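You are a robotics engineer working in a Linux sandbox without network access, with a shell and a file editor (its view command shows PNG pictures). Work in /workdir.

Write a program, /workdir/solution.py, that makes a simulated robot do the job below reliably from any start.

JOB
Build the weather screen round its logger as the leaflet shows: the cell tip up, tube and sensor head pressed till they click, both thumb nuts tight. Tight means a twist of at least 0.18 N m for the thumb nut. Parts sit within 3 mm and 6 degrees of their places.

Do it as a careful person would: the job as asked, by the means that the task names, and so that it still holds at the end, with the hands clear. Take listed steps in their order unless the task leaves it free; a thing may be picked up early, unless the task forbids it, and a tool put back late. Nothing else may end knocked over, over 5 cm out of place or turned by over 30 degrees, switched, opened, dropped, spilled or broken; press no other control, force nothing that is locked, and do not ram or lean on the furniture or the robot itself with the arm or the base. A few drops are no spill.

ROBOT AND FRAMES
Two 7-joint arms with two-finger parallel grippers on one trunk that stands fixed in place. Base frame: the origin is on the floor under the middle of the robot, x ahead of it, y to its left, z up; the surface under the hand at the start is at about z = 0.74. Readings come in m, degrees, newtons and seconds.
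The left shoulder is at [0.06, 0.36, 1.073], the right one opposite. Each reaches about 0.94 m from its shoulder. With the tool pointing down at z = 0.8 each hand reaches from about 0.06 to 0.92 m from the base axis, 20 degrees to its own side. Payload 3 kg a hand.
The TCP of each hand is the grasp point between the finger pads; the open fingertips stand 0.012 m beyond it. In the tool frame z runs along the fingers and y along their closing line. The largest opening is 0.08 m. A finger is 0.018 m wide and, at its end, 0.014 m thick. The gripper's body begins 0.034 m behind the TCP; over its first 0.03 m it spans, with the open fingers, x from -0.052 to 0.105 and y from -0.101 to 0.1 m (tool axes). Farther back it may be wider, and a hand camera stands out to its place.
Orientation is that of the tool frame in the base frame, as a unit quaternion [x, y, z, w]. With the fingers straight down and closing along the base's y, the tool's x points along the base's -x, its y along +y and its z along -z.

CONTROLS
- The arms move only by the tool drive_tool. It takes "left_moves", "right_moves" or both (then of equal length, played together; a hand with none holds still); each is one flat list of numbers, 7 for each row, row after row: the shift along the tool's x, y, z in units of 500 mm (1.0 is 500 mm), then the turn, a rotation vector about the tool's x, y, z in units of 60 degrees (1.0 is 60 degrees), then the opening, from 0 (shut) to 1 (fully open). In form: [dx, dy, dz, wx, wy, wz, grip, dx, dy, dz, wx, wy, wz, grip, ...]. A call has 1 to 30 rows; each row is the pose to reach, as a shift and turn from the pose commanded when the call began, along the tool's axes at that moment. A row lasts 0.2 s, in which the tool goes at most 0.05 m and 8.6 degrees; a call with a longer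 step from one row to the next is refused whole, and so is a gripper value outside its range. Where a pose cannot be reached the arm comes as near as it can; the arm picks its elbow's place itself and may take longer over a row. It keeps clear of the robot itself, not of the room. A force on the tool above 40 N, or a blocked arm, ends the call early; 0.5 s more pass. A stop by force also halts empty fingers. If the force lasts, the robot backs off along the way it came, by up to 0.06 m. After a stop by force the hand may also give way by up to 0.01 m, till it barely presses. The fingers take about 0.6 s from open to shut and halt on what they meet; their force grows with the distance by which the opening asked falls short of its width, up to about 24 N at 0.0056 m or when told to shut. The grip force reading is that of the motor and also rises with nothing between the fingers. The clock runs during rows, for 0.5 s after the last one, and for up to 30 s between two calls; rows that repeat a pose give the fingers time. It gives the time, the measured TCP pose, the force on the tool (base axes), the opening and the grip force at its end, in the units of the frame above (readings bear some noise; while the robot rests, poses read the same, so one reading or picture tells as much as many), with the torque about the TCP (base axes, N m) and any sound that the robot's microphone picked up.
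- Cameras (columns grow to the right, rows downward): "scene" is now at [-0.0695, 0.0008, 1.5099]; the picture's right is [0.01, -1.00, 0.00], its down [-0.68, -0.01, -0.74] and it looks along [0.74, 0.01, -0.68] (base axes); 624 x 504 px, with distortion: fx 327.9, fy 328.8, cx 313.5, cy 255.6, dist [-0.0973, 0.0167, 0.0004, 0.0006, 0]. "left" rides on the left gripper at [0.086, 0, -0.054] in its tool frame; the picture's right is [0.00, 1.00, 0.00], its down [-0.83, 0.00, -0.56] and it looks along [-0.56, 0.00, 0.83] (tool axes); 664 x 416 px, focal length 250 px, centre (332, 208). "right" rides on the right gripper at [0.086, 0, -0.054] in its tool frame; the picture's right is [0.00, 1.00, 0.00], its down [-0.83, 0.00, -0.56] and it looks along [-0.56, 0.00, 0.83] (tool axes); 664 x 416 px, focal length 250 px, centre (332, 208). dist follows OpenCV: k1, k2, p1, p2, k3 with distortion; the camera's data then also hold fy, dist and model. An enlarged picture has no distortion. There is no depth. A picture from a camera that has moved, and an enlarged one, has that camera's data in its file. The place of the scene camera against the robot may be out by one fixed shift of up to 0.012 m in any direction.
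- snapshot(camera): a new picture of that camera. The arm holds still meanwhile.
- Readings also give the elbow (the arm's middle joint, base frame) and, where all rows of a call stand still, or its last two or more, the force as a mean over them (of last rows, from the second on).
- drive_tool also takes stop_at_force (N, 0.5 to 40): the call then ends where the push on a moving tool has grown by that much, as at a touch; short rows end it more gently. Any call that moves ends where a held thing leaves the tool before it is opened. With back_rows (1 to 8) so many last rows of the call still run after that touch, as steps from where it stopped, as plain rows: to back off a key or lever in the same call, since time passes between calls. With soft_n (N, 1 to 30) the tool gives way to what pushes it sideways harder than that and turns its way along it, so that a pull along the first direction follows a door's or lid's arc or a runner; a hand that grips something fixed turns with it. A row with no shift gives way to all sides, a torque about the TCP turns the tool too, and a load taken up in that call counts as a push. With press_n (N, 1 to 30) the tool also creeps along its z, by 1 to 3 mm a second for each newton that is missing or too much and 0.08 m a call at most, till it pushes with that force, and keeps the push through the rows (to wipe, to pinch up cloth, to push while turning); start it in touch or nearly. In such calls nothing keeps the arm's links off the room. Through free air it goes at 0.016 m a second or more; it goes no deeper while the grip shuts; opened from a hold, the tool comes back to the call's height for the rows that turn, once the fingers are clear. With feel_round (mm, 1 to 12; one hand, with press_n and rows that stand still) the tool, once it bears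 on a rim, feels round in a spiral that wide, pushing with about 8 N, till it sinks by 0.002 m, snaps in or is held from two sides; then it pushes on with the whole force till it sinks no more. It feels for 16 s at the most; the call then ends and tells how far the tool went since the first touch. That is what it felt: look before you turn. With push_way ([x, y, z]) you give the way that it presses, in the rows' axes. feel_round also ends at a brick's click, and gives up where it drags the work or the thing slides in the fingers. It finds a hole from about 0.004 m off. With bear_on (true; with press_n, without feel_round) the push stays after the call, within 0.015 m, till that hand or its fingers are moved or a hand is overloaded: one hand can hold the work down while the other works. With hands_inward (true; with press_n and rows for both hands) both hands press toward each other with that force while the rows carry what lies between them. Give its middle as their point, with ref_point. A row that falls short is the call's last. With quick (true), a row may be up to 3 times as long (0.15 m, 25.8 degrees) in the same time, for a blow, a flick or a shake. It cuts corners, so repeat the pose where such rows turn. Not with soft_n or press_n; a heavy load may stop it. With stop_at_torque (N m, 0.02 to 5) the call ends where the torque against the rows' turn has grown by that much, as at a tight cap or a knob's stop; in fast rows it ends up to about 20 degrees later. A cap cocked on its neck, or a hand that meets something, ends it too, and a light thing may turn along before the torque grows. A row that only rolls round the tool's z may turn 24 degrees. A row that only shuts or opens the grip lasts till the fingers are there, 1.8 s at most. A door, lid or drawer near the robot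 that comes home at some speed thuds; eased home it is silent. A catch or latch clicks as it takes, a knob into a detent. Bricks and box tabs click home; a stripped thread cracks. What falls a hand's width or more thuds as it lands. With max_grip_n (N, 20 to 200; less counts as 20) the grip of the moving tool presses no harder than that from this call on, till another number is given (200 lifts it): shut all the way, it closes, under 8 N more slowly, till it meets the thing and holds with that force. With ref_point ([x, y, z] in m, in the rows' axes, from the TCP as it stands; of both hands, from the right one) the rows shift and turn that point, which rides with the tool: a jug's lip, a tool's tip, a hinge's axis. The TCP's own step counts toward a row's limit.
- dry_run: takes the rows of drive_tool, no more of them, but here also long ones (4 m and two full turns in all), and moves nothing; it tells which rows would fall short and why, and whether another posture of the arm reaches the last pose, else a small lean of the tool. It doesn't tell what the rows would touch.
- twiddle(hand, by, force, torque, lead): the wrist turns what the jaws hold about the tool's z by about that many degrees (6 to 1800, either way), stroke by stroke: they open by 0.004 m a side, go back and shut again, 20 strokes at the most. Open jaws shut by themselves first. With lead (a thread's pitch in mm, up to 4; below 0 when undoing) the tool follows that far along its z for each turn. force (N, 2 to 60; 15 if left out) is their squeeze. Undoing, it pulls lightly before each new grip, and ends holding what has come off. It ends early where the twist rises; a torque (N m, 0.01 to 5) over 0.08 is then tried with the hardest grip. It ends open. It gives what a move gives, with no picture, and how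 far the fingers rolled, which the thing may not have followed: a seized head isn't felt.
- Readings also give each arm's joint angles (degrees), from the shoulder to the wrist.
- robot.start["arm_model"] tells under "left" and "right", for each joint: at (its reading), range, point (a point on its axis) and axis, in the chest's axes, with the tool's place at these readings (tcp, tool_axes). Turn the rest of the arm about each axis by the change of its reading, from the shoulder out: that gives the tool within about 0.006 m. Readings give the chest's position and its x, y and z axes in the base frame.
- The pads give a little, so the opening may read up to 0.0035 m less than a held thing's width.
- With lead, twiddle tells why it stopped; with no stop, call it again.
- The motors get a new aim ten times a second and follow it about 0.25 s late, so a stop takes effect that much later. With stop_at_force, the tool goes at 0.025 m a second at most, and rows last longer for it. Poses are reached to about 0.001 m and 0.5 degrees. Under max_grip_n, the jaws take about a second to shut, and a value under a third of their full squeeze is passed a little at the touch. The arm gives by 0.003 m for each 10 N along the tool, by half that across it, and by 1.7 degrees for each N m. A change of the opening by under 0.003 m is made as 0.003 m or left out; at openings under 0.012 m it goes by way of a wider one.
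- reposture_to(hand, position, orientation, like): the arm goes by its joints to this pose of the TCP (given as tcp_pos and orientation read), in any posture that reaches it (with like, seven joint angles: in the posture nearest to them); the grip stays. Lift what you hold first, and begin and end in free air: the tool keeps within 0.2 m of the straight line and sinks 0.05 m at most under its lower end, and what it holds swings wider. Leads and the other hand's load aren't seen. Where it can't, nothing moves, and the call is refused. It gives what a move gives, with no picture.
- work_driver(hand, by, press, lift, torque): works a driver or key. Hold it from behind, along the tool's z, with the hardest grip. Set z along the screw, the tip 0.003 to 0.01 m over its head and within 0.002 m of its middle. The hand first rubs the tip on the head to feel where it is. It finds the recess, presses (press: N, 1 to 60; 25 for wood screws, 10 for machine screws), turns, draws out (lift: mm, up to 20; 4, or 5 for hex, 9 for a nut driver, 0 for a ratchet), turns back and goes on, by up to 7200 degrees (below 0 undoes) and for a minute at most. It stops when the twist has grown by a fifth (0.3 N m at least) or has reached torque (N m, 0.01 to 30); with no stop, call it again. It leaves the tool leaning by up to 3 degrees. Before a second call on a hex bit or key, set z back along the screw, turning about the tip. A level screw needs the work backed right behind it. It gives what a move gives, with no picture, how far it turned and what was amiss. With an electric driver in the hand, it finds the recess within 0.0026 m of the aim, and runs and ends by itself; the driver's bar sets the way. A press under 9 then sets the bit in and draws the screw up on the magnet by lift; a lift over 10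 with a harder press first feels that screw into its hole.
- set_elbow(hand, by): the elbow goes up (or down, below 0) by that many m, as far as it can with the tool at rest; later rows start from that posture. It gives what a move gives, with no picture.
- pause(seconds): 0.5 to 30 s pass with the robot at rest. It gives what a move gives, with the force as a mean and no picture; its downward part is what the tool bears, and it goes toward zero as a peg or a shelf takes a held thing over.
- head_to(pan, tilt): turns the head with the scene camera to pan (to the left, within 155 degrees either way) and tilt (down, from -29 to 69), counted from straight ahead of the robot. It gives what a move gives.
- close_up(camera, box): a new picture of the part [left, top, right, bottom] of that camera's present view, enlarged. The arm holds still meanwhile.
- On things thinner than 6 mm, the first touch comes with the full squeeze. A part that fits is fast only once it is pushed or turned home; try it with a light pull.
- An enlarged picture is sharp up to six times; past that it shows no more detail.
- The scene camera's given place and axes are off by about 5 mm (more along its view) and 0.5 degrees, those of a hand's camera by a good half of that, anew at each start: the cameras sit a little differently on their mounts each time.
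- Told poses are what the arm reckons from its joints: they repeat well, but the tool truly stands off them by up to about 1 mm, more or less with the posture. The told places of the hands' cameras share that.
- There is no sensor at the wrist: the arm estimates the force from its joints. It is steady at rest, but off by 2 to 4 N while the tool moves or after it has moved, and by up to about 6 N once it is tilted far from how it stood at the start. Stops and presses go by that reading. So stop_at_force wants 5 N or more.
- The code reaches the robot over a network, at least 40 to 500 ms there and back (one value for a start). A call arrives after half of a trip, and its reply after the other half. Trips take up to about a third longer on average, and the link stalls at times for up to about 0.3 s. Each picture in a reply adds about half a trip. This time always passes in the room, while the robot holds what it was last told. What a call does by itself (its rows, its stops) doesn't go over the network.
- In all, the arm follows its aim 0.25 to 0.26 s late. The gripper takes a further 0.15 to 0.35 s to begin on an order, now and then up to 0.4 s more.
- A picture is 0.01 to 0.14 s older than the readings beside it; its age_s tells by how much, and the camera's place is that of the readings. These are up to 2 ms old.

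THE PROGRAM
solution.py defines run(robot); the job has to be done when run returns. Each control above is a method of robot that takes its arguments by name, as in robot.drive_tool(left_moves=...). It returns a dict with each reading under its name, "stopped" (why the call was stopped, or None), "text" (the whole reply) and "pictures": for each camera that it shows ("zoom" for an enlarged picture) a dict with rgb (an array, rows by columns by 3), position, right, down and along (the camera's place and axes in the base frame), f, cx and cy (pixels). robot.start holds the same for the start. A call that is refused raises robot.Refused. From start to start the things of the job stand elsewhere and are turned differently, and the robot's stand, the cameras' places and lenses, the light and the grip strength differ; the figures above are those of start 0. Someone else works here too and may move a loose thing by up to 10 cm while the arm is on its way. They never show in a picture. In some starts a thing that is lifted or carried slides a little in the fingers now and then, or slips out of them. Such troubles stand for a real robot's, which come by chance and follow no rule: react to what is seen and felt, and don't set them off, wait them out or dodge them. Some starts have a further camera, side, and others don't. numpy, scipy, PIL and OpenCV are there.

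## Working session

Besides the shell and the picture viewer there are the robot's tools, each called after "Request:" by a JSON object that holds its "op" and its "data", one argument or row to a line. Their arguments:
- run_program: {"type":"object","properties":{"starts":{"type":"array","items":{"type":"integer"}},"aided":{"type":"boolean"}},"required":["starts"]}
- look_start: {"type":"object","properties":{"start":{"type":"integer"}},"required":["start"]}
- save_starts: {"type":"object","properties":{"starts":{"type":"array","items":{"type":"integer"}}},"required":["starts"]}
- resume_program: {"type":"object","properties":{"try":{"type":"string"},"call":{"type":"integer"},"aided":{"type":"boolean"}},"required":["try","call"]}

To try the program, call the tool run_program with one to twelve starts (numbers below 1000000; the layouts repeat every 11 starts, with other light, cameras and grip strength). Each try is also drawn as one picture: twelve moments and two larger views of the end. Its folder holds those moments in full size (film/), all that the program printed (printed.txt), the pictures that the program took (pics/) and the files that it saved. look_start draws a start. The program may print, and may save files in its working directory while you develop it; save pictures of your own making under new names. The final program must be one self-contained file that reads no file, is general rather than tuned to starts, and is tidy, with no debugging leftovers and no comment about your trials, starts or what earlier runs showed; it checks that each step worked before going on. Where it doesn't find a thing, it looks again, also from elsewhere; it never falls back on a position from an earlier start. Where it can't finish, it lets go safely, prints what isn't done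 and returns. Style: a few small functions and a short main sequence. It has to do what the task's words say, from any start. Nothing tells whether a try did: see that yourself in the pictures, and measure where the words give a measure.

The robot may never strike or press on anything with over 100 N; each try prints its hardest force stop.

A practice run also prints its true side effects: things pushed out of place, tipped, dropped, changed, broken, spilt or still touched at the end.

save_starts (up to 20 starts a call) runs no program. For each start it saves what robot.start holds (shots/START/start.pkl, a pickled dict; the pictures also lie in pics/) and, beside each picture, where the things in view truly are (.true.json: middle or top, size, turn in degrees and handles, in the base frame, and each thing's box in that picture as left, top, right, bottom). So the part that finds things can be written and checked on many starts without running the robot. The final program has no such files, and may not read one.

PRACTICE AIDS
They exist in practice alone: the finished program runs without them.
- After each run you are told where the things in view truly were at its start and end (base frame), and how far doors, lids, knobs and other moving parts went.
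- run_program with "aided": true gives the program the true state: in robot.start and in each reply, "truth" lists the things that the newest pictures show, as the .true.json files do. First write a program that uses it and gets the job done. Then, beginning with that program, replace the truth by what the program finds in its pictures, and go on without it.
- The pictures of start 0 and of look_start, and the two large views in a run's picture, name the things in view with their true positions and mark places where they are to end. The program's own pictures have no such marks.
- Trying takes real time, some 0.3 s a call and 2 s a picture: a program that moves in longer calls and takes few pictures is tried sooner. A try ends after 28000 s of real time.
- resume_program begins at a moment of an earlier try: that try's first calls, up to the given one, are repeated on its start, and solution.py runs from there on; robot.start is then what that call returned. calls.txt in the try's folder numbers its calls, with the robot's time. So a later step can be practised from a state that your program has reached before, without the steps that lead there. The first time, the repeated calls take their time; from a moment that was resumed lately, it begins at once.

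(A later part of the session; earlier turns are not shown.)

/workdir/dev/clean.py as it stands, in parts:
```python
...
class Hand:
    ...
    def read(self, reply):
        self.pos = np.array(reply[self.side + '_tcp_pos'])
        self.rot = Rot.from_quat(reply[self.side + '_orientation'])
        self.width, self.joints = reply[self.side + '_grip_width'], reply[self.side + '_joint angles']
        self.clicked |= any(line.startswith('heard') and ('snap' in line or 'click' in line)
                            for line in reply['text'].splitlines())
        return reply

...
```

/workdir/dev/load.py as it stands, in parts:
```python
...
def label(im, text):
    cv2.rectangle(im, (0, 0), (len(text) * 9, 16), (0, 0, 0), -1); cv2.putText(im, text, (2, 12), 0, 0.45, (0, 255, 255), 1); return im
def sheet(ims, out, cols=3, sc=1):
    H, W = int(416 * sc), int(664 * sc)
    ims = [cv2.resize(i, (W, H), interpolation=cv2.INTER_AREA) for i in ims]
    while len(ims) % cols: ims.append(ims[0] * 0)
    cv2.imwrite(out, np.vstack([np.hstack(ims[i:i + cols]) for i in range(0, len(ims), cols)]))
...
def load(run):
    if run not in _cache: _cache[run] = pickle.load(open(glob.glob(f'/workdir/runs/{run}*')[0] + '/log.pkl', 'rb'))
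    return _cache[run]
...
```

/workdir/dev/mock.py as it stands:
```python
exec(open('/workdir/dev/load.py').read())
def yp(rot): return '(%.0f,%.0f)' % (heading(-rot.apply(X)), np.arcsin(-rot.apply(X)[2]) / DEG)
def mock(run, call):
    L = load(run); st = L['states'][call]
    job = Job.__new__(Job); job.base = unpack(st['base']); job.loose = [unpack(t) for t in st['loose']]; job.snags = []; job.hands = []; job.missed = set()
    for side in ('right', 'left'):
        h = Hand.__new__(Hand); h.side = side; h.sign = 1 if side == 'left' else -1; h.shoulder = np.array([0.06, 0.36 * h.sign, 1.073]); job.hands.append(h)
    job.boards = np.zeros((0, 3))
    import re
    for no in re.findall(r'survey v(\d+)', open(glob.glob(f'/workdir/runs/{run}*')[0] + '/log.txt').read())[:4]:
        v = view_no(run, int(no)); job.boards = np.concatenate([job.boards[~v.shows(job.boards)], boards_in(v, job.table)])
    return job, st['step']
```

```bash
cd /workdir && sed -n 900,1330p solution.py
```

```text
        return self.look(hand, point, 0.3)

    def find_base(self):
        for spot, hand in itertools.product(sorted(SPOTS, key=lambda spot: spot[1]), self.hands):
            self.park(self.other(hand))
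            view = self.view_of(hand, spot)
            fits = [standing(view, self.base.at(place, LEVEL), slack=5) for place in blobs(view, 'base', self.table)]
            base, quality = best(fits)
            if quality > 0.45:
                self.base = base
                return
        raise Setback('the base was not found')

    def calibrate(self, hand):
        self.park(self.other(hand))
        middle, views = self.base.world(0.07 * Z), []
        for distance, yaw, pitch in ROUND_THE_BASE:
            self.travel(hand, *hand.viewpoint(middle, distance, -hand.sign * yaw, pitch))
            views.append(self.look(hand, middle, 0.19))
        hand.mount, self.base = calibrate(views, self.base)
        white = np.median([circle(view, view.log, self.base, 30 * MM, DISC_TOP) for view in views], (0, 1))
        hand.white = hand.white + white - white[1]

    def survey(self, hand, spot):
        """Looks at a spot of the table and brings what is known of it up to date."""
        view = self.view_of(hand, spot)
        self.loose = [t for t in self.loose if not view.shows(t.middle + t.solid.radius * round_z(4)).all()]
        self.boards = np.concatenate([self.boards[~view.shows(self.boards)], boards_in(view, self.table)])
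        found = [fit for kind in GRIPS for fit in parts_in(view, kind, self.table, [self.base])]
        found += [fit for kind in sorted(self.missed) for fit in fallen_in(view, kind, self.table, [self.base])]
        for thing, _ in sorted(found, key=lambda fit: -fit[1]):
            if not any(thing.overlaps(known) for known in self.loose + [self.base]):
                self.loose.append(thing)

    # ------------------------------------------------------------ taking a part

    def obstacles(self, things, near):
        """Points on the things, the boards and the snags round a place, and under what overhangs."""
        points = np.concatenate([thing.surface for thing in things] + [self.boards] + self.snags)
        points = np.concatenate([points, points - 35 * MM * Z])
        points = points[(points[:, 2] > self.table) & (np.hypot(*(points - near).T[:2]) < 0.35)]
        return np.concatenate([points, [near - Z]])

    def strain(self, hand, rot, pos, opening, points, ample=8 * MM):
        """How awkward that pose is for the hand; infinite where it cannot be had."""
        reach, askew = min(hand.spare_reach(pos + up * Z, rot) for up in (0, 0.06)), heading(-rot.apply(X))
        room = hand.clearance(pos, rot, opening, points, self.table) if reach > 2 * MM and abs(askew) < 95 else 0
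        if room < 2 * MM:
            return np.inf
        return 3 * max(0, 1 - reach / 0.02) ** 2 + 5 * max(0, 1 - room / ample) ** 2 + (askew / 50) ** 2

    def grasp(self, hand, rot, part, points):
        """The cost, the TCP's place and the opening to take the part: if need be with the edges of the pads,
        and a fallen tube also by its lower half."""
        pos, opening = part.grasp(rot)
        on_board = part.extent(Z)[0] > self.table + 0.4 * BOARD
        pos[2] = max(pos[2], self.table + BOARD * on_board + FINGERTIPS)
        shifts = [mm * np.cross(rot.apply(Y), Z) for mm in (0, 5, -5)]
        for shift in shifts + [-mm * part.axis for mm in (25, 50) if part.kind == 'tube' and not part.upright]:
            cost = self.strain(hand, rot, pos + shift * MM, opening, points, 14 * MM)
            if cost < np.inf:
                return cost + min(np.linalg.norm(shift), 15), pos + shift * MM, opening
        return np.inf, pos, opening

    def ways_on(self, hand, part, step, points):
        """Ways to take a standing part and put it on, as (cost, orientation at the part, at the base).
        Its holes tell how a plate has to be turned; other parts go on best square to the rods' line."""
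        grip, yaws = GRIPS[part.kind], np.arange(-88, 89, 8)
        pos, opening = self.base.seat(step, step.leave + grip.height).pos, (grip.width + grip.leave) * MM
        stack = self.base.surface[self.base.surface[:, 2] > pos[2] - 0.06]
        slant = LEVEL if part.plumb else Rot.from_rotvec(np.cross(Z, part.axis))
        for pitch in range(10, 41, 5):
            here = [slant * pointing(yaw, pitch) for yaw in yaws]
            there = [pointing(yaw, pitch) for yaw in half_turn(yaws + self.base.yaw - (part.yaw if part.wide else 90))]
            first = [self.grasp(hand, rot, part, points)[0] for rot in here]
            second = [self.strain(hand, rot, pos, opening, stack, 6 * MM) for rot in there]
            for i in range(len(yaws)):
                j = i if part.wide else np.argmin(second + (yaws / 15) ** 2)
                yield first[i] + second[j] + ((pitch - 15) / 20) ** 2, here[i], there[j]

    def ways_up(self, hand, part, points):
        """Ways to take a fallen part, best those from which the hand can pitch it farthest toward upright.
        One that is hemmed in may be taken askew, a short one also by its ends."""
        asides = (0, 12, -12, 24, -24) + ((36, -36, 48, -48) if part.kind == 'tube' else (90, 78, 102))
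        for aside, back, pitch in itertools.product(asides, (0, 180), range(-42, 23, 8)):
            rot = pointing(heading(part.axis) + aside + back, pitch)
            lean = min(part.at(part.pos, pointing(0, last) * rot.inv() * part.rot).lean for last in (28, -50))
            askew = abs(np.sin(2 * np.arcsin(0.999 * rot.apply(Y) @ part.axis)))
            yield self.grasp(hand, rot, part, points)[0] + lean / 2 + 15 * askew, rot, None

    def plan(self, part, step):
        """The hand for this part and how it is turned at the part and at the base, or None."""
        if any(span(part.middle, snag[0]) < 8 * MM for snag in self.snags):
            return None
        points = self.obstacles(self.besides(part), part.pos)
        for hand in sorted(self.hands, key=lambda h: span(h.shoulder, part.pos)):
            ways = self.ways_on(hand, part, step, points) if part.upright else self.ways_up(hand, part, points)
            cost, here, there = min(ways, key=lambda way: way[0])
            if cost < np.inf:
                return hand, here, there

    def choose(self, step):
        """A part for this step that can be taken, a fallen one first; looks round if none is known."""
        for spot, hand in [(None, None)] + list(itertools.product(SPOTS, self.hands)):
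            if spot:
                self.missed.add(step.kind)
                self.watch(self.other(hand))
                self.survey(hand, spot)
            for part in sorted(self.loose, key=lambda t: (t.plumb, span(t.pos, self.base.pos))):
                plan = part.kind == step.kind and self.plan(part, step)
                if plan:
                    return part, *plan
        self.snags.clear()
        raise Setback(f'no {step.kind} was found within reach')

    def approach(self, step):
        """Brings a hand to just over a part, and looks again till that stays where it was seen."""
        for _ in range(8):
            part, hand, here, there = self.choose(step)
            if part.upright:
                self.watch(self.other(hand), heading(-there.apply(X)))
            else:
                self.park(self.other(hand))
            if hand.wound:
                self.watch(hand)
            points = self.obstacles(self.besides(part), part.pos)
            _, pos, opening = self.grasp(hand, here, part, points)
            self.travel(hand, np.r_[pos[:2], part.extent(Z)[1] + 24 * MM], here, opening)
            self.loose.remove(part)
            seen, quality = resting(self.look(hand, part.middle, part.field), part, self.besides(part))
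            cost, pos, _ = self.grasp(hand, here, seen, points)
            swing, spin = np.linalg.norm(seen.axis - part.axis) / DEG, abs(half_turn(seen.yaw - part.yaw))
            turned = max(swing, spin) > 4 if part.wide else swing > 11
            if quality < 0.5:
                self.snags.append([part.middle])
                self.survey(hand, part.pos[:2] * [1, hand.sign])
            elif turned or span(seen.pivot, part.pivot) > 7 * MM or cost == np.inf:
                self.loose.append(seen)
            else:
                return hand, seen, pos, there
        raise Setback(f'the {step.kind} did not stay where it was seen')

    def take(self, hand, part, pos):
        """Grips the part with the TCP at that place, and lifts it."""
        hand.move(np.r_[pos[:2], hand.pos[2] - 4 * MM], within=1.1 * MM)
        way, opening = hand.pos[2] - pos[2], hand.opening
        if hand.lower(way if part.upright else way + 4 * MM, 3 * MM) < way - 3 * MM:
            tips = lattice([0], [opening / 2 + 7 * MM, -opening / 2 - 7 * MM], [14 * MM])
            self.snags.append(hand.pos + hand.rot.apply(tips))
            raise Setback(f'the fingers met something on the way down to the {part.kind}')
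        hand.grip(0)
        width = GRIPS[part.kind].width * MM
        if not width - 3 * MM < hand.width < (width + 3 * MM if part.upright else opening - 8 * MM):
            hand.grip(opening)
            raise Setback(f'the fingers did not close on the {part.kind}')
        hand.part, hand.source = part, (hand.pos, hand.rot)
        hand.drive(hand.pos + 0.03 * Z, step=8 * MM, rest=0)

    def set_down(self, hand, pos, rot):
        self.travel(hand, pos + 15 * MM * Z, rot)
        hand.lower(18 * MM, 1.5 * MM)
        hand.let_go(GRIPS[hand.held.kind].take * MM)

    def ways_down(self, hand, place):
        """Ways to let the held part go over that place: best low and well short of tipping, or else on its side
        so that a better hold can be had."""
        points, opening = self.obstacles(self.loose + [self.base], place), hand.width + GRIPS[hand.held.kind].take * MM
        leans = {pitch: hand.part_at(place, pointing(0, pitch)).lean for pitch in range(-70, 56, 2)}
        flat = min(range(-44, 23, 2), key=lambda pitch: abs(leans[pitch] - 90))
        steep = [pitch for pitch, lean in leans.items() if lean < hand.held.solid.tipping]
        for yaw, pitch in itertools.product(range(-90, 91, 30), [flat] + steep):
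            rot = pointing(yaw, pitch)
            hanging, depth = -hand.part_at(0 * Z, rot).extent(Z)[0], hand_depth(rot, opening) + 5 * MM
            pos, part = place + max(hanging, depth) * Z, hand.part_at(place + hanging * Z, rot)
            cost = self.strain(hand, rot, pos, opening, points) - 40 * span(pos, self.base.pos)
            cost += 100 * max(0, -hand.sign * hand.wrist(pos, rot)[1])
            if pitch != flat:
                yield cost + 80 * (part.lean / part.solid.tipping) ** 4 + 3 * max(depth - hanging, 0) / MM, pos, rot
            elif cost < np.inf:
                yield cost + 35 + min(60, *(way[0] for way in self.ways_up(hand, part, points))), pos, rot

    def stand_up(self, hand):
        """Turns the held part as near to upright as the hand can, and lets it settle on the bare table."""
        places = bare_places(self.view_of(hand, (0.64, 0.15)), self.table)
        places = places[::1 + len(places) // 24]
        ways = [way for place in places for way in self.ways_down(hand, place) if way[0] < np.inf]
        if not ways:
            raise Setback('there is no room on the table')
        _, pos, rot = min(ways, key=lambda way: way[0])
        self.missed.add(hand.held.kind)
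        self.set_down(hand, pos, rot)
        self.survey(hand, pos[:2] * [1, hand.sign])

    def fetch(self, step):
        """Takes a part for this step, after standing it up if need be; gives the hand and its way at the base."""
        for _ in range(6):
            hand, part, pos, there = self.approach(step)
            self.take(hand, part, pos)
            if part.upright:
                return hand, there
            self.stand_up(hand)
        raise Setback(f'the {step.kind} would not stand')

    # ------------------------------------------------------------ putting it on

    def holding_at(self, hand, goal, rot):
        """The pose of the tool, near that orientation, in which the held part is at the goal."""
        part = rot * hand.held.rot
        rot = Rot.from_rotvec(np.cross(part.apply(Z), goal.axis)) * rot
        if goal.wide:
            rot = turn(Z, half_turn(goal.yaw - heading((rot * hand.held.rot).apply(X)))) * rot
        return goal.pos - rot.apply(hand.held.pos), rot

    def anchor(self, views, places, part):
        """Corrects the views by the base, and finely by its posts at these places."""
        if not any([align(view, self.base, [part]) for view in views]):
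            raise Setback('the base is not where it was')
        for view in views:
            align(view, self.base.posts(*places), [self.base, part])

    def sight(self, hand, step):
        """Measures the part in the fingers, and then with both cameras where it is against what it goes onto."""
        part = hand.part
        foot = part.world(0.2 * part.solid.height * Z)
        views = [self.look(h, foot, part.field) for h in (hand, self.other(hand))]
        part, quality = in_fingers(views[0], part, hand.rot, [self.base])
        if quality < 0.5:
            raise Setback(f'the {part.kind} does not sit right in the fingers')
        offset = part.pos - views[0].eye
        self.anchor(views, RODS if part.wide else [step.x], part)
        hand.part = triangulate(views, part.at(views[0].eye + offset, part.rot), [self.base])

    def line_up(self, hand, step, rot):
        """Brings the held part to just over the place where it goes on."""
        height = ROD_TOP / MM + 12
        self.travel(hand, *self.holding_at(hand, self.base.seat(step, height), rot))
        for _ in range(5):
            self.sight(hand, step)
            pos, rot = self.holding_at(hand, self.base.seat(step, height), hand.rot)
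            if np.linalg.norm(pos - hand.pos) < 2.5 * MM and (rot * hand.rot.inv()).magnitude() < 3 * DEG:
                return hand.move(*self.holding_at(hand, self.base.seat(step, step.mouth + 4), rot), within=1.1 * MM)
            hand.move(pos, rot, within=1.2 * MM)
        raise Setback(f'the {step.kind} could not be lined up')

    def short_of(self, hand, height):
        return hand.part.pos[2] - self.table - height * MM

    def sink(self, hand, height, pace, within, feel):
        """Lowers the held part to that height, in mm; where it meets something, it may feel round for the way."""
        if self.short_of(hand, height) > 0:
            hand.lower(self.short_of(hand, height), pace * MM, force=11)
        if feel and self.short_of(hand, height) > within * MM:
            hand.press(10, feel_round=3)
        return self.short_of(hand, height) < within * MM

    def insert(self, hand, step, rot):
        """Puts the held part onto its rod or into its socket; after a miss it lifts it and looks again."""
        for attempt in range(4):
            self.line_up(hand, step, rot)
            if self.sink(hand, step.mouth - 5, 1.5, 1.5, attempt) and self.sink(hand, step.leave, 3, 6, attempt):
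                return
            hand.move(hand.pos + (15 * MM - self.short_of(hand, step.mouth)) * Z)
        raise Setback(f'the {step.kind} did not go on')

    def is_home(self, step):
        """Whether a camera sees the part of this step at its height."""
        part = self.base.seat(step)
        for hand in sorted(self.hands, key=lambda h: -span(h.pos, part.pos)):
            view = self.look(hand, part.middle, part.field)
            align(view, self.base, [part])
            seen, quality = refine([view], part, [0.5, 0.5, 4, 1, 1, 1], [self.base])
            if quality > 0.4 and abs(seen.pos[2] - part.pos[2]) < 2 * MM:
                return True
        return False

    def push_home(self, hand, step):
        """Presses on the part's top with shut fingers."""
        hand.grip(0)
        hand.move(self.base.seat(step).world((SOLIDS[step.kind].height + 25 * MM) * Z), within=1.1 * MM)
        hand.lower(15 * MM, 1.5 * MM)
        hand.press(30)
        hand.move(hand.pos + 0.04 * Z)

    def fit(self, step):
        hand, rot = self.fetch(step)
        hand.clicked = step.kind not in CLICKING
        self.insert(hand, step, rot)
        if not hand.clicked:
            hand.press(28)
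        hand.let_go(GRIPS[step.kind].leave * MM)
        if not hand.clicked:
            self.push_home(hand, step)
        if not hand.clicked:
            raise Setback(f'the {step.kind} did not click')

    def locate(self, step):
        """Measures the base anew, in case it has been pushed or moved. The part of this step may be on it."""
        for hand in self.hands:
            self.watch(hand)
        base = self.base
        for field, limit, pace in (0.2, 16, 1), (0.4, 120, 4), (0.2, 6, 1):
            views = [self.look(hand, base.world(0.08 * Z), field) for hand in self.hands]
            base = search(views, base, steps_over(x=(limit, pace), y=(limit, pace)), pace, [base.seat(step)])
            base, _ = refine(views, base, [3, 3, 0, 0, 0, 0], [base.seat(step)])
            if pace == 1 and all([align(view, base, [base.seat(step)]) for view in views]):
                others = [base, base.seat(step)]
                rods = search(views, base.posts(*RODS), steps_over(rz=(30, 1)), 1, others)
                self.base = base.at(base.pos, refine(views, rods, [1, 1, 0.2, 0, 0, 2], others)[0].rot)
                return
        raise Setback('the base is not where it was')

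    def tighten(self, step):
        """Turns the nut down, centring the fingers on it now and then, till it takes the full twist."""
        nut = self.base.seat(step, (step.home + step.mouth) / 2)
        self.base.pieces = [(s, at) for s, at in self.base.pieces if s is not nut.solid or at[0] * step.x < 0]
        hand = min(self.hands, key=lambda h: span(h.shoulder, nut.pos))
        self.watch(self.other(hand))
        rot = pointing(heading(nut.pos - hand.shoulder), 0)
        self.travel(hand, nut.world(63 * MM * Z), rot, 40 * MM)
        nut = search([self.look(hand, nut.pivot, nut.field)], nut, steps_over(z=(4, 1)), 1, [self.base])
        for _ in range(9):
            nut, _ = refine([self.look(hand, nut.pivot, nut.field)], nut, [3, 3, 2, 0, 0, 0], [self.base])
            hand.move(nut.grasp(rot)[0], rot, within=1.1 * MM)
            if hand.screw(480):
                hand.move(hand.pos + 0.04 * Z)
                return self.locate(step)
            nut.pos[2] -= 480 / 360 * LEAD * MM
        raise Setback('the nut did not get tight')

    # ------------------------------------------------------------ when a step goes wrong

    def stand_clear(self):
        """Takes both hands away from the work, the farther one first. What one holds is put back,
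        or else on the bare table."""
        for hand in sorted(self.hands, key=lambda h: -span(h.pos, self.base.pos)):
            with contextlib.suppress(*self.troubles):
                if hand.held:
                    self.set_down(hand, *hand.source)
            with contextlib.suppress(*self.troubles):
                if hand.held:
                    self.stand_up(hand)
                self.park(hand)

    def caught(self, step):
        """The plate of this step, if both cameras see it hanging on the rods short of home."""
        part, way = self.base.seat(step, (step.home + step.mouth) / 2), (step.mouth - step.home) / 2
        views = [self.look(hand, part.middle, 0.2) for hand in self.hands]
        self.anchor(views, RODS, self.base.seat(step))
        part = search(views, part, steps_over(z=(way, 2), rx=(24, 3), ry=(24, 3)), 2, [self.base])
        part, quality = refine(views, part, [2, 2, 3, 3, 3, 0], [self.base])
        return part if quality > 0.5 and part.pos[2] > self.base.seat(step).pos[2] + 2 * MM else None

    def ways_to_nudge(self, part, home):
        """Ways to bring shut fingertips down on the plate's high side, to just over its height at home."""
        points = self.obstacles(self.loose + [self.base], part.pos)
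        turns = range(-90, 91, 15)
        for hand, aside, yaw, pitch in itertools.product(self.hands, turns, turns, range(20, 51, 10)):
            rot, out = pointing(yaw, pitch), turn(Z, heading(-part.axis) + aside).apply(X)
            pos = home.pos + 53 * MM * out + (PLATE_TOP + 2 * MM) * Z - rot.apply(6 * X + 12 * Z) * MM
            yield self.strain(hand, rot, pos, 0, points) + (aside / 20) ** 2, hand, pos, rot

    def free(self, step):
        """Nudges a plate that has caught on the rods till it slides home."""
        for _ in range(3):
            part = self.caught(step)
            if not part:
                return
            cost, hand, pos, rot = min(self.ways_to_nudge(part, self.base.seat(step)), key=lambda way: way[0])
            if cost < np.inf:
                self.park(self.other(hand))
                self.travel(hand, np.r_[pos[:2], part.extent(Z)[1] + 20 * MM], rot, 0)
                hand.lower(hand.pos[2] - pos[2], 2 * MM, force=15)
                self.watch(hand)
                self.watch(self.other(hand))
        raise Setback(f'the {step.kind} has caught on the rods')

    def recover(self, step):
        self.missed.add(step.kind)
        self.stand_clear()
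        self.locate(step)
        for hand in self.hands:
            for spot in SPOTS[:2]:
                self.survey(hand, spot)
            self.watch(hand)
        if step.kind in WIDE:
            self.free(step)

    def persist(self, task):
        """Tries a task till it works; it is told whether it has been tried before."""
        for attempt in range(ATTEMPTS - 1):
            with contextlib.suppress(*self.troubles):
                return task(again=attempt > 0)
        task(again=True)

    def get_ready(self, again):
        """Finds the base, calibrates each camera on it and finds the parts."""
        if again:
            self.stand_clear()
        self.find_base()
        for hand in self.hands:
            self.calibrate(hand)
            for spot in SPOTS[:2]:
                self.survey(hand, spot)

    def do(self, action, step, again):
        """Does a step and sees that its part is home. After a setback it looks round first."""
        if again:
            self.recover(step)
        if not again or step in TIGHT_NUTS or not self.is_home(step):
            action(step)
            if not self.is_home(step):
                raise Setback(f'the {step.kind} is not home')
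        self.base.pieces.append((SOLIDS[step.kind], np.array([step.x, 0, step.home]) * MM))
        self.snags.clear()


def run(robot):
    job = Job(robot)
    to_do = [(job.fit, step) for step in LEAFLET] + [(job.tighten, step) for step in TIGHT_NUTS]
    try:
        job.persist(job.get_ready)
        while to_do:
            job.persist(partial(job.do, *to_do[0]))
            del to_do[0]
        print('The weather screen is built.')
    except job.troubles as trouble:
        print(f'Stopped: {trouble}. Not done:', ', '.join(f'{action.__name__} {step.kind}' for action, step in to_do))
    job.stand_clear()
```

View /workdir/tmp/a.png

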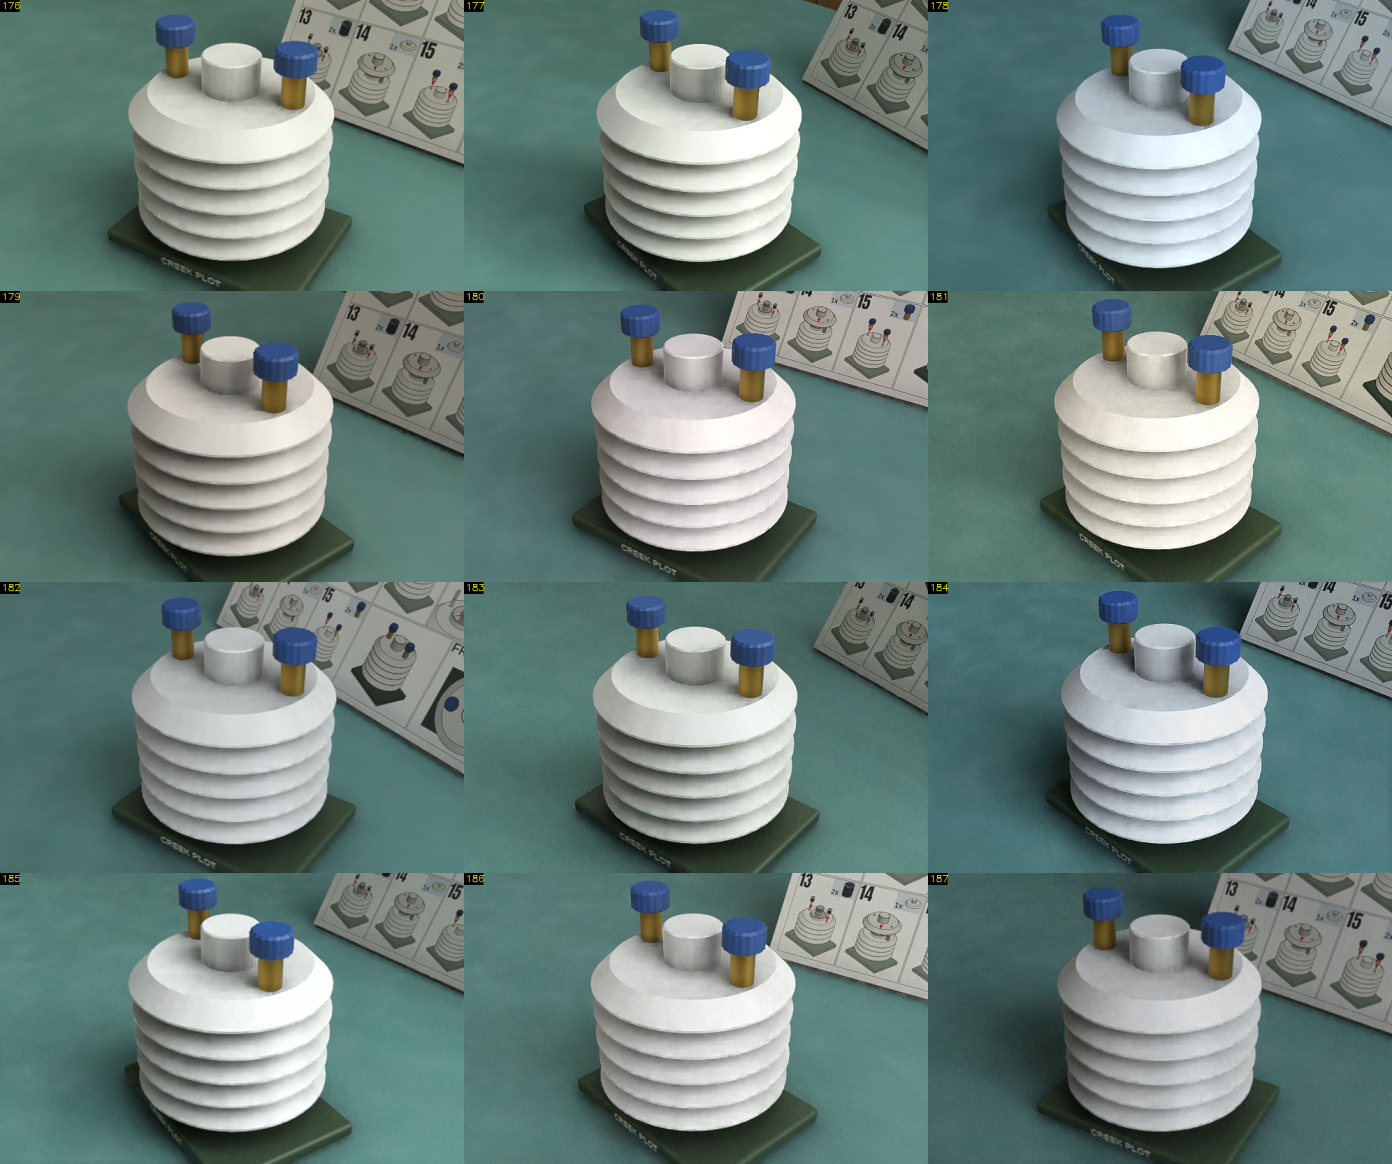

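```bash
cd /workdir && ls runs/061_start176 && cat tmp/t21.py && for s in 176 178 183 184 185 177; do echo $s; ls runs/061_start$s/pics | grep zoom.png | cut -c1-3 | tr '\n' ' '; echo; done
```

```text
calls.txt
film
film.png
pics
printed.txt
solution.py
exec(open('/workdir/dev/load.py').read())
run, nos = sys.argv[1], sys.argv[4:]
ims = [label(cv2.rotate(cv2.imread(f'/workdir/runs/{run}/pics/{n}_zoom.png'), cv2.ROTATE_180), n) for n in nos]
sheet(ims, '/workdir/tmp/a.png', int(sys.argv[2]), float(sys.argv[3]))
176
003 006 009 012 017 021 024 027 032 035 039 044 047 050 052 059 069 070 077 082 092 093 100 106 115 116 123 129 139 140 147 151 160 161 168 174 185 186 188 191 195 198 200 201 202 203 208 217 218 224 230 238 239 246 250 259 260 266 272 280 281 283 284 291 297 306 307 313 314 320 325 333 334 341 346 354 355 362 367 375 376 385 391 400 401 407 411 420 421 429 432 440 441 448 451 459 460 466 471 479 480 486 490 499 500 506 509 517 518 525 529 530 533 537 541 544 550 551 552 555 556 559 563 567 570 576 577 578 
178
004 007 010 013 018 022 026 029 034 036 040 045 049 052 054 061 071 072 079 084 094 095 102 108 112 117 126 127 134 140 149 150 157 162 170 171 178 184 194 195 202 207 216 217 224 228 238 239 245 251 260 261 267 268 275 280 289 290 296 301 310 311 318 323 332 333 339 344 353 354 362 366 374 375 381 385 393 394 402 406 414 415 421 425 433 434 440 444 453 454 460 464 473 474 480 483 491 492 499 503 504 508 511 515 518 524 525 526 530 531 535 538 542 545 551 552 553 
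183
004 007 010 013 018 022 025 028 034 036 040 045 049 052 055 062 072 073 081 086 095 096 104 110 119 120 127 133 143 144 151 155 164 165 172 173 181 187 195 196 203 209 218 219 225 230 238 239 246 247 253 260 269 270 276 282 290 291 298 302 311 312 318 323 332 333 339 345 353 354 363 366 375 376 379 380 386 389 398 399 407 410 419 420 426 430 442 443 445 447 450 453 455 456 460 468 469 475 476 483 487 495 496 503 507 515 516 522 525 535 536 542 546 547 551 554 559 562 568 569 570 573 574 577 581 585 588 594 595 596 
184
004 006 009 012 018 022 025 028 034 036 040 045 049 052 056 063 073 074 082 087 096 097 105 111 115 119 128 129 136 142 151 152 159 163 172 173 175 176 183 190 199 200 207 212 221 222 229 233 242 243 250 256 265 266 272 278 286 287 294 298 307 308 315 320 329 330 336 342 350 351 360 363 371 372 379 382 390 391 393 394 397 398 400 401 403 404 417 418 420 422 425 427 429 430 435 443 444 452 456 464 465 471 474 483 484 490 494 504 505 511 512 519 523 532 533 535 536 542 545 553 554 561 565 566 569 573 576 580 585 586 587 591 592 596 599 603 606 612 613 614 
185
004 006 008 012 017 020 023 025 030 033 036 041 044 047 049 056 066 067 074 079 089 090 097 103 113 114 121 127 136 137 144 148 157 158 165 171 180 181 188 194 202 203 210 214 223 224 231 235 238 243 251 252 259 265 273 274 281 286 294 295 302 306 309 313 316 321 329 330 337 342 350 351 360 363 371 372 379 382 390 391 400 403 411 412 418 422 430 431 437 441 450 451 457 461 470 471 477 480 488 489 495 500 501 504 508 512 515 521 522 523 526 527 530 534 537 541 546 547 548 
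177
004 006 009 012 018 021 025 028 034 036 040 045 049 052 055 062 073 074 081 088 097 098 101 102 109 116 126 127 134 140 149 150 152 153 160 164 173 174 181 187 196 197 205 210 219 220 227 231 240 241 248 253 262 263 269 276 285 286 292 298 306 307 315 321 330 331 337 342 352 353 355 356 365 369 377 378 380 381 388 389 395 398 407 408 410 411 419 422 431 432 434 435 441 445 455 456 458 459 465 469 478 479 485 489 498 499 505 508 516 517 519 520 527 531 532 537 540 544 547 553 554 555 559 560 564 569 573 576 582 583 584 
```

```bash
cd /workdir && cat > tmp/t30.py <<'E'
exec(open('/workdir/dev/load.py').read())
ims=[]
for spec in sys.argv[3:]:
    run, nos = spec.split(':')
    for n in nos.split(','):
        ims.append(label(cv2.rotate(cv2.imread(f'/workdir/runs/{run}/pics/{n}_zoom.png'), cv2.ROTATE_180), run[-3:]+'/'+n))
sheet(ims, '/workdir/tmp/a.png', int(sys.argv[1]), float(sys.argv[2]))
E
python tmp/t30.py 5 0.5 061_start176:174,185,195,198,208 061_start178:102,108,112,117,126 061_start183:430,442,445,447,460 061_start184:382,390,403,420,435 061_start185:231,235,238,243,251 061_start185:302,306,309,316,321; sed -n 345,385p runs/061_start184/calls.txt
```

```text
345 663.2 s close_up
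346 665.5 s drive_tool
347 665.9 s close_up
348 666.5 s close_up
349 668.8 s drive_tool
350 669.2 s close_up
351 669.8 s close_up
352 672.1 s drive_tool
353 672.5 s close_up
354 673.2 s close_up
355 675.5 s drive_tool
356 678.2 s drive_tool
357 681.4 s drive_tool
358 684.9 s drive_tool
359 688.6 s drive_tool
360 690.5 s drive_tool
361 692.1 s drive_tool
362 694.0 s drive_tool
363 696.5 s drive_tool
364 699.2 s drive_tool
365 702.0 s drive_tool
366 702.4 s close_up
367 703.0 s close_up
368 707.0 s drive_tool
369 707.5 s close_up
370 715.5 s drive_tool
371 715.9 s close_up
372 723.1 s drive_tool
373 725.9 s drive_tool
374 726.2 s close_up
375 731.8 s drive_tool
376 732.2 s close_up
377 737.2 s drive_tool
378 737.6 s close_up
379 738.4 s close_up
380 740.6 s drive_tool
381 743.5 s drive_tool
382 747.0 s drive_tool
383 747.4 s close_up
384 749.1 s drive_tool
385 751.5 s drive_tool
```

View /workdir/tmp/a.png

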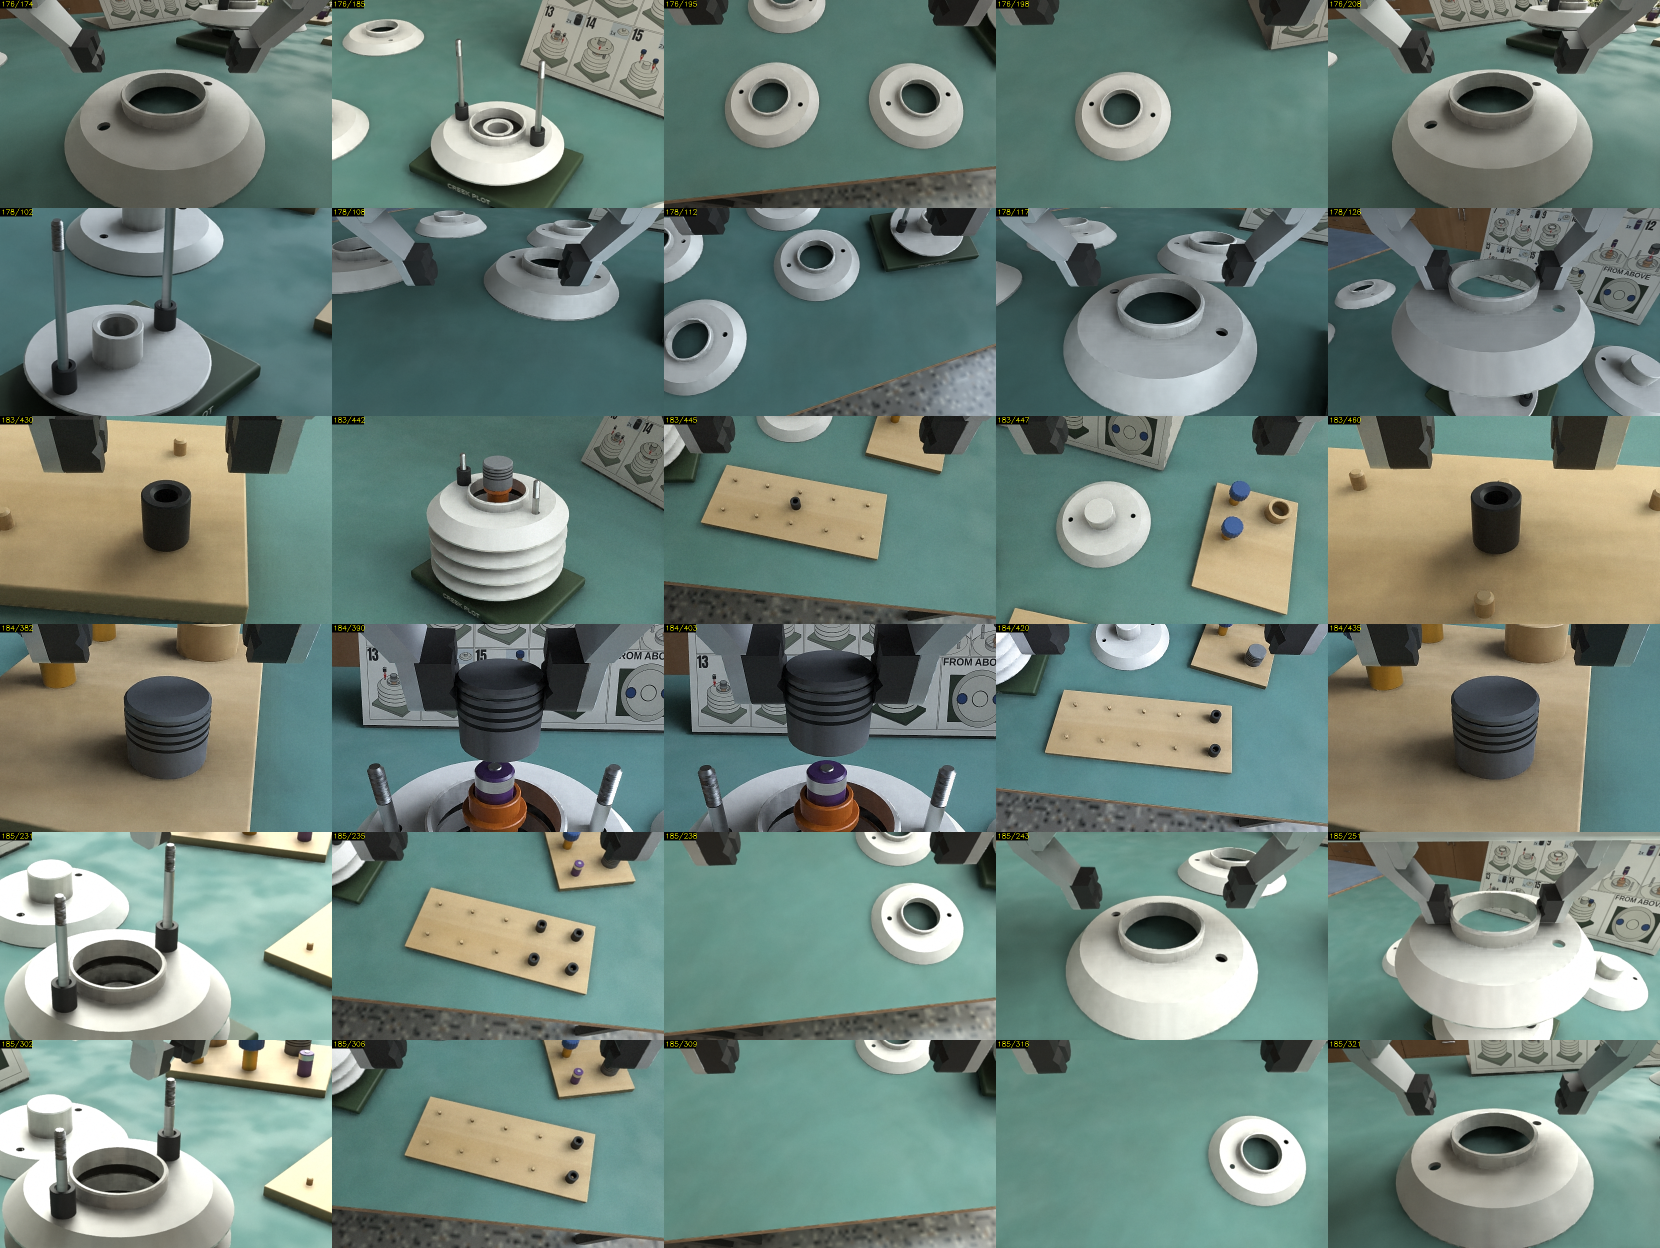

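```bash
cd /workdir && cat dev/plain.py; cat dev/load.py; python tmp/t30.py 4 0.62 061_start184:390,391,393,394,397,398,400,401,403,404,443,444 061_start185:044,047,049,238
```

```text
exec(open('/workdir/dev/mock.py').read())
GAZE = Rot.from_matrix(np.array([[0, 1, 0], [-0.8269, 0, -0.5624], [-0.5624, 0, 0.8269]]).T)
def pic(run, no, mount=np.zeros(6), white=np.zeros(3), width=0.08):
    p = json.load(open(f'/workdir/runs/{run}/pics/{no:03d}_zoom.json')); p = {k: np.array(v) for k, v in p.items()}
    p['rgb'] = cv2.imread(f'/workdir/runs/{run}/pics/{no:03d}_zoom.png')[..., ::-1].copy()
    rot = View(p).told * GAZE.inv(); pos = p['position'] - rot.apply([0.086, 0, -0.054])
    return View(p, mount, [(pos, rot, hand_boxes(width))], white)
def plain(run):
    nos = sorted(int(os.path.basename(n)[:3]) for n in glob.glob(f'/workdir/runs/{run}/pics/*zoom.png'))
    job = Job.__new__(Job); job.base = Thing('base', TABLE * Z); job.loose = []; job.snags = []; job.hands = []; job.missed = set(); job.boards = np.zeros((0, 3))
    v = pic(run, nos[0]); job.base = best([standing(v, job.base.at(p, LEVEL), slack=5) for p in blobs(v, 'base', job.table)])[0]
    for side, ns in ('right', nos[1:6]), ('left', nos[8:13]):
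        h = Hand.__new__(Hand); h.side = side; h.sign = 1 if side == 'left' else -1; h.shoulder = np.array([0.06, 0.36 * h.sign, 1.073]); job.hands.append(h)
        views = [pic(run, n) for n in ns]; h.mount, job.base = calibrate(views, job.base)
        white = np.median([circle(view, view.log, job.base, 30 * MM, DISC_TOP) for view in views], (0, 1)); h.white = white - white[1]
    def survey(hand, no):
        v = pic(run, no, hand.mount, hand.white); job.view_of = lambda *a: v; job.survey(hand, None); return v
    return job, survey
for f in ('a_parts', 'b_seeing', 'c_hands', 'd_job'): exec(compile(open(f'/workdir/dev/{f}.py').read(), f, 'exec'))
import pickle, json, glob, time, sys, os
np.set_printoptions(precision=1, suppress=True, linewidth=200)
def overlay(view, things, others=(), sc=1, boxes=False):
    im = cv2.resize(view.picture['rgb'][..., ::-1], None, fx=sc, fy=sc, interpolation=cv2.INTER_CUBIC).copy()
    if boxes:
        for pos, rot, bs in view.hands:
            for b in bs:
                c = pos + rot.apply(np.array(list(itertools.product(*b.T))))
                if ((c - view.eye) @ view.axes[:, 2]).min() > 0.01:
                    cv2.polylines(im, [cv2.convexHull((view.project(c) * sc).astype(np.int32))], True, (255, 128, 0), 1)
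    for k, t in enumerate(things):
        local, n = outline(view, t, list(others) + [o for o in things if o is not t])
        for u, v in view.project(t.world(local)):
            cv2.circle(im, (int(((u + .5) * sc - .5) * 16), int(((v + .5) * sc - .5) * 16)), 14, (0, 160, 0) if t.kind == 'base' else (0, 0, 255), -1, cv2.LINE_AA, 4)
    return cv2.rotate(im, cv2.ROTATE_180)
def label(im, text):
    cv2.rectangle(im, (0, 0), (len(text) * 9, 16), (0, 0, 0), -1); cv2.putText(im, text, (2, 12), 0, 0.45, (0, 255, 255), 1); return im
def sheet(ims, out, cols=3, sc=1):
    H, W = int(416 * sc), int(664 * sc)
    ims = [cv2.resize(i, (W, H), interpolation=cv2.INTER_AREA) for i in ims]
    while len(ims) % cols: ims.append(ims[0] * 0)
    cv2.imwrite(out, np.vstack([np.hstack(ims[i:i + cols]) for i in range(0, len(ims), cols)]))
def unpack(t):
    return Thing(t[0], t[1], Rot.from_quat(t[2]), [(SOLIDS.get(n, ROD), at) for n, at in t[3]])
_cache = {}
def load(run):
    if run not in _cache: _cache[run] = pickle.load(open(glob.glob(f'/workdir/runs/{run}*')[0] + '/log.pkl', 'rb'))
    return _cache[run]
def view_no(run, no, eye=None, axes=None):
    e = load(run)['views'][no]; pic = dict(e['picture']); pic['rgb'] = cv2.imdecode(pic['rgb'], 1)
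    v = View(pic, e['mount'], e['hands'], e['white']); v.no = no
    if eye is not None: v.eye, v.axes = eye, axes
    return v
def fit_no(run, k):
    f = load(run)['fits'][k]
    return [view_no(run, *v) for v in f['views']], unpack(f['thing']), [unpack(o) for o in f['others']], f
```

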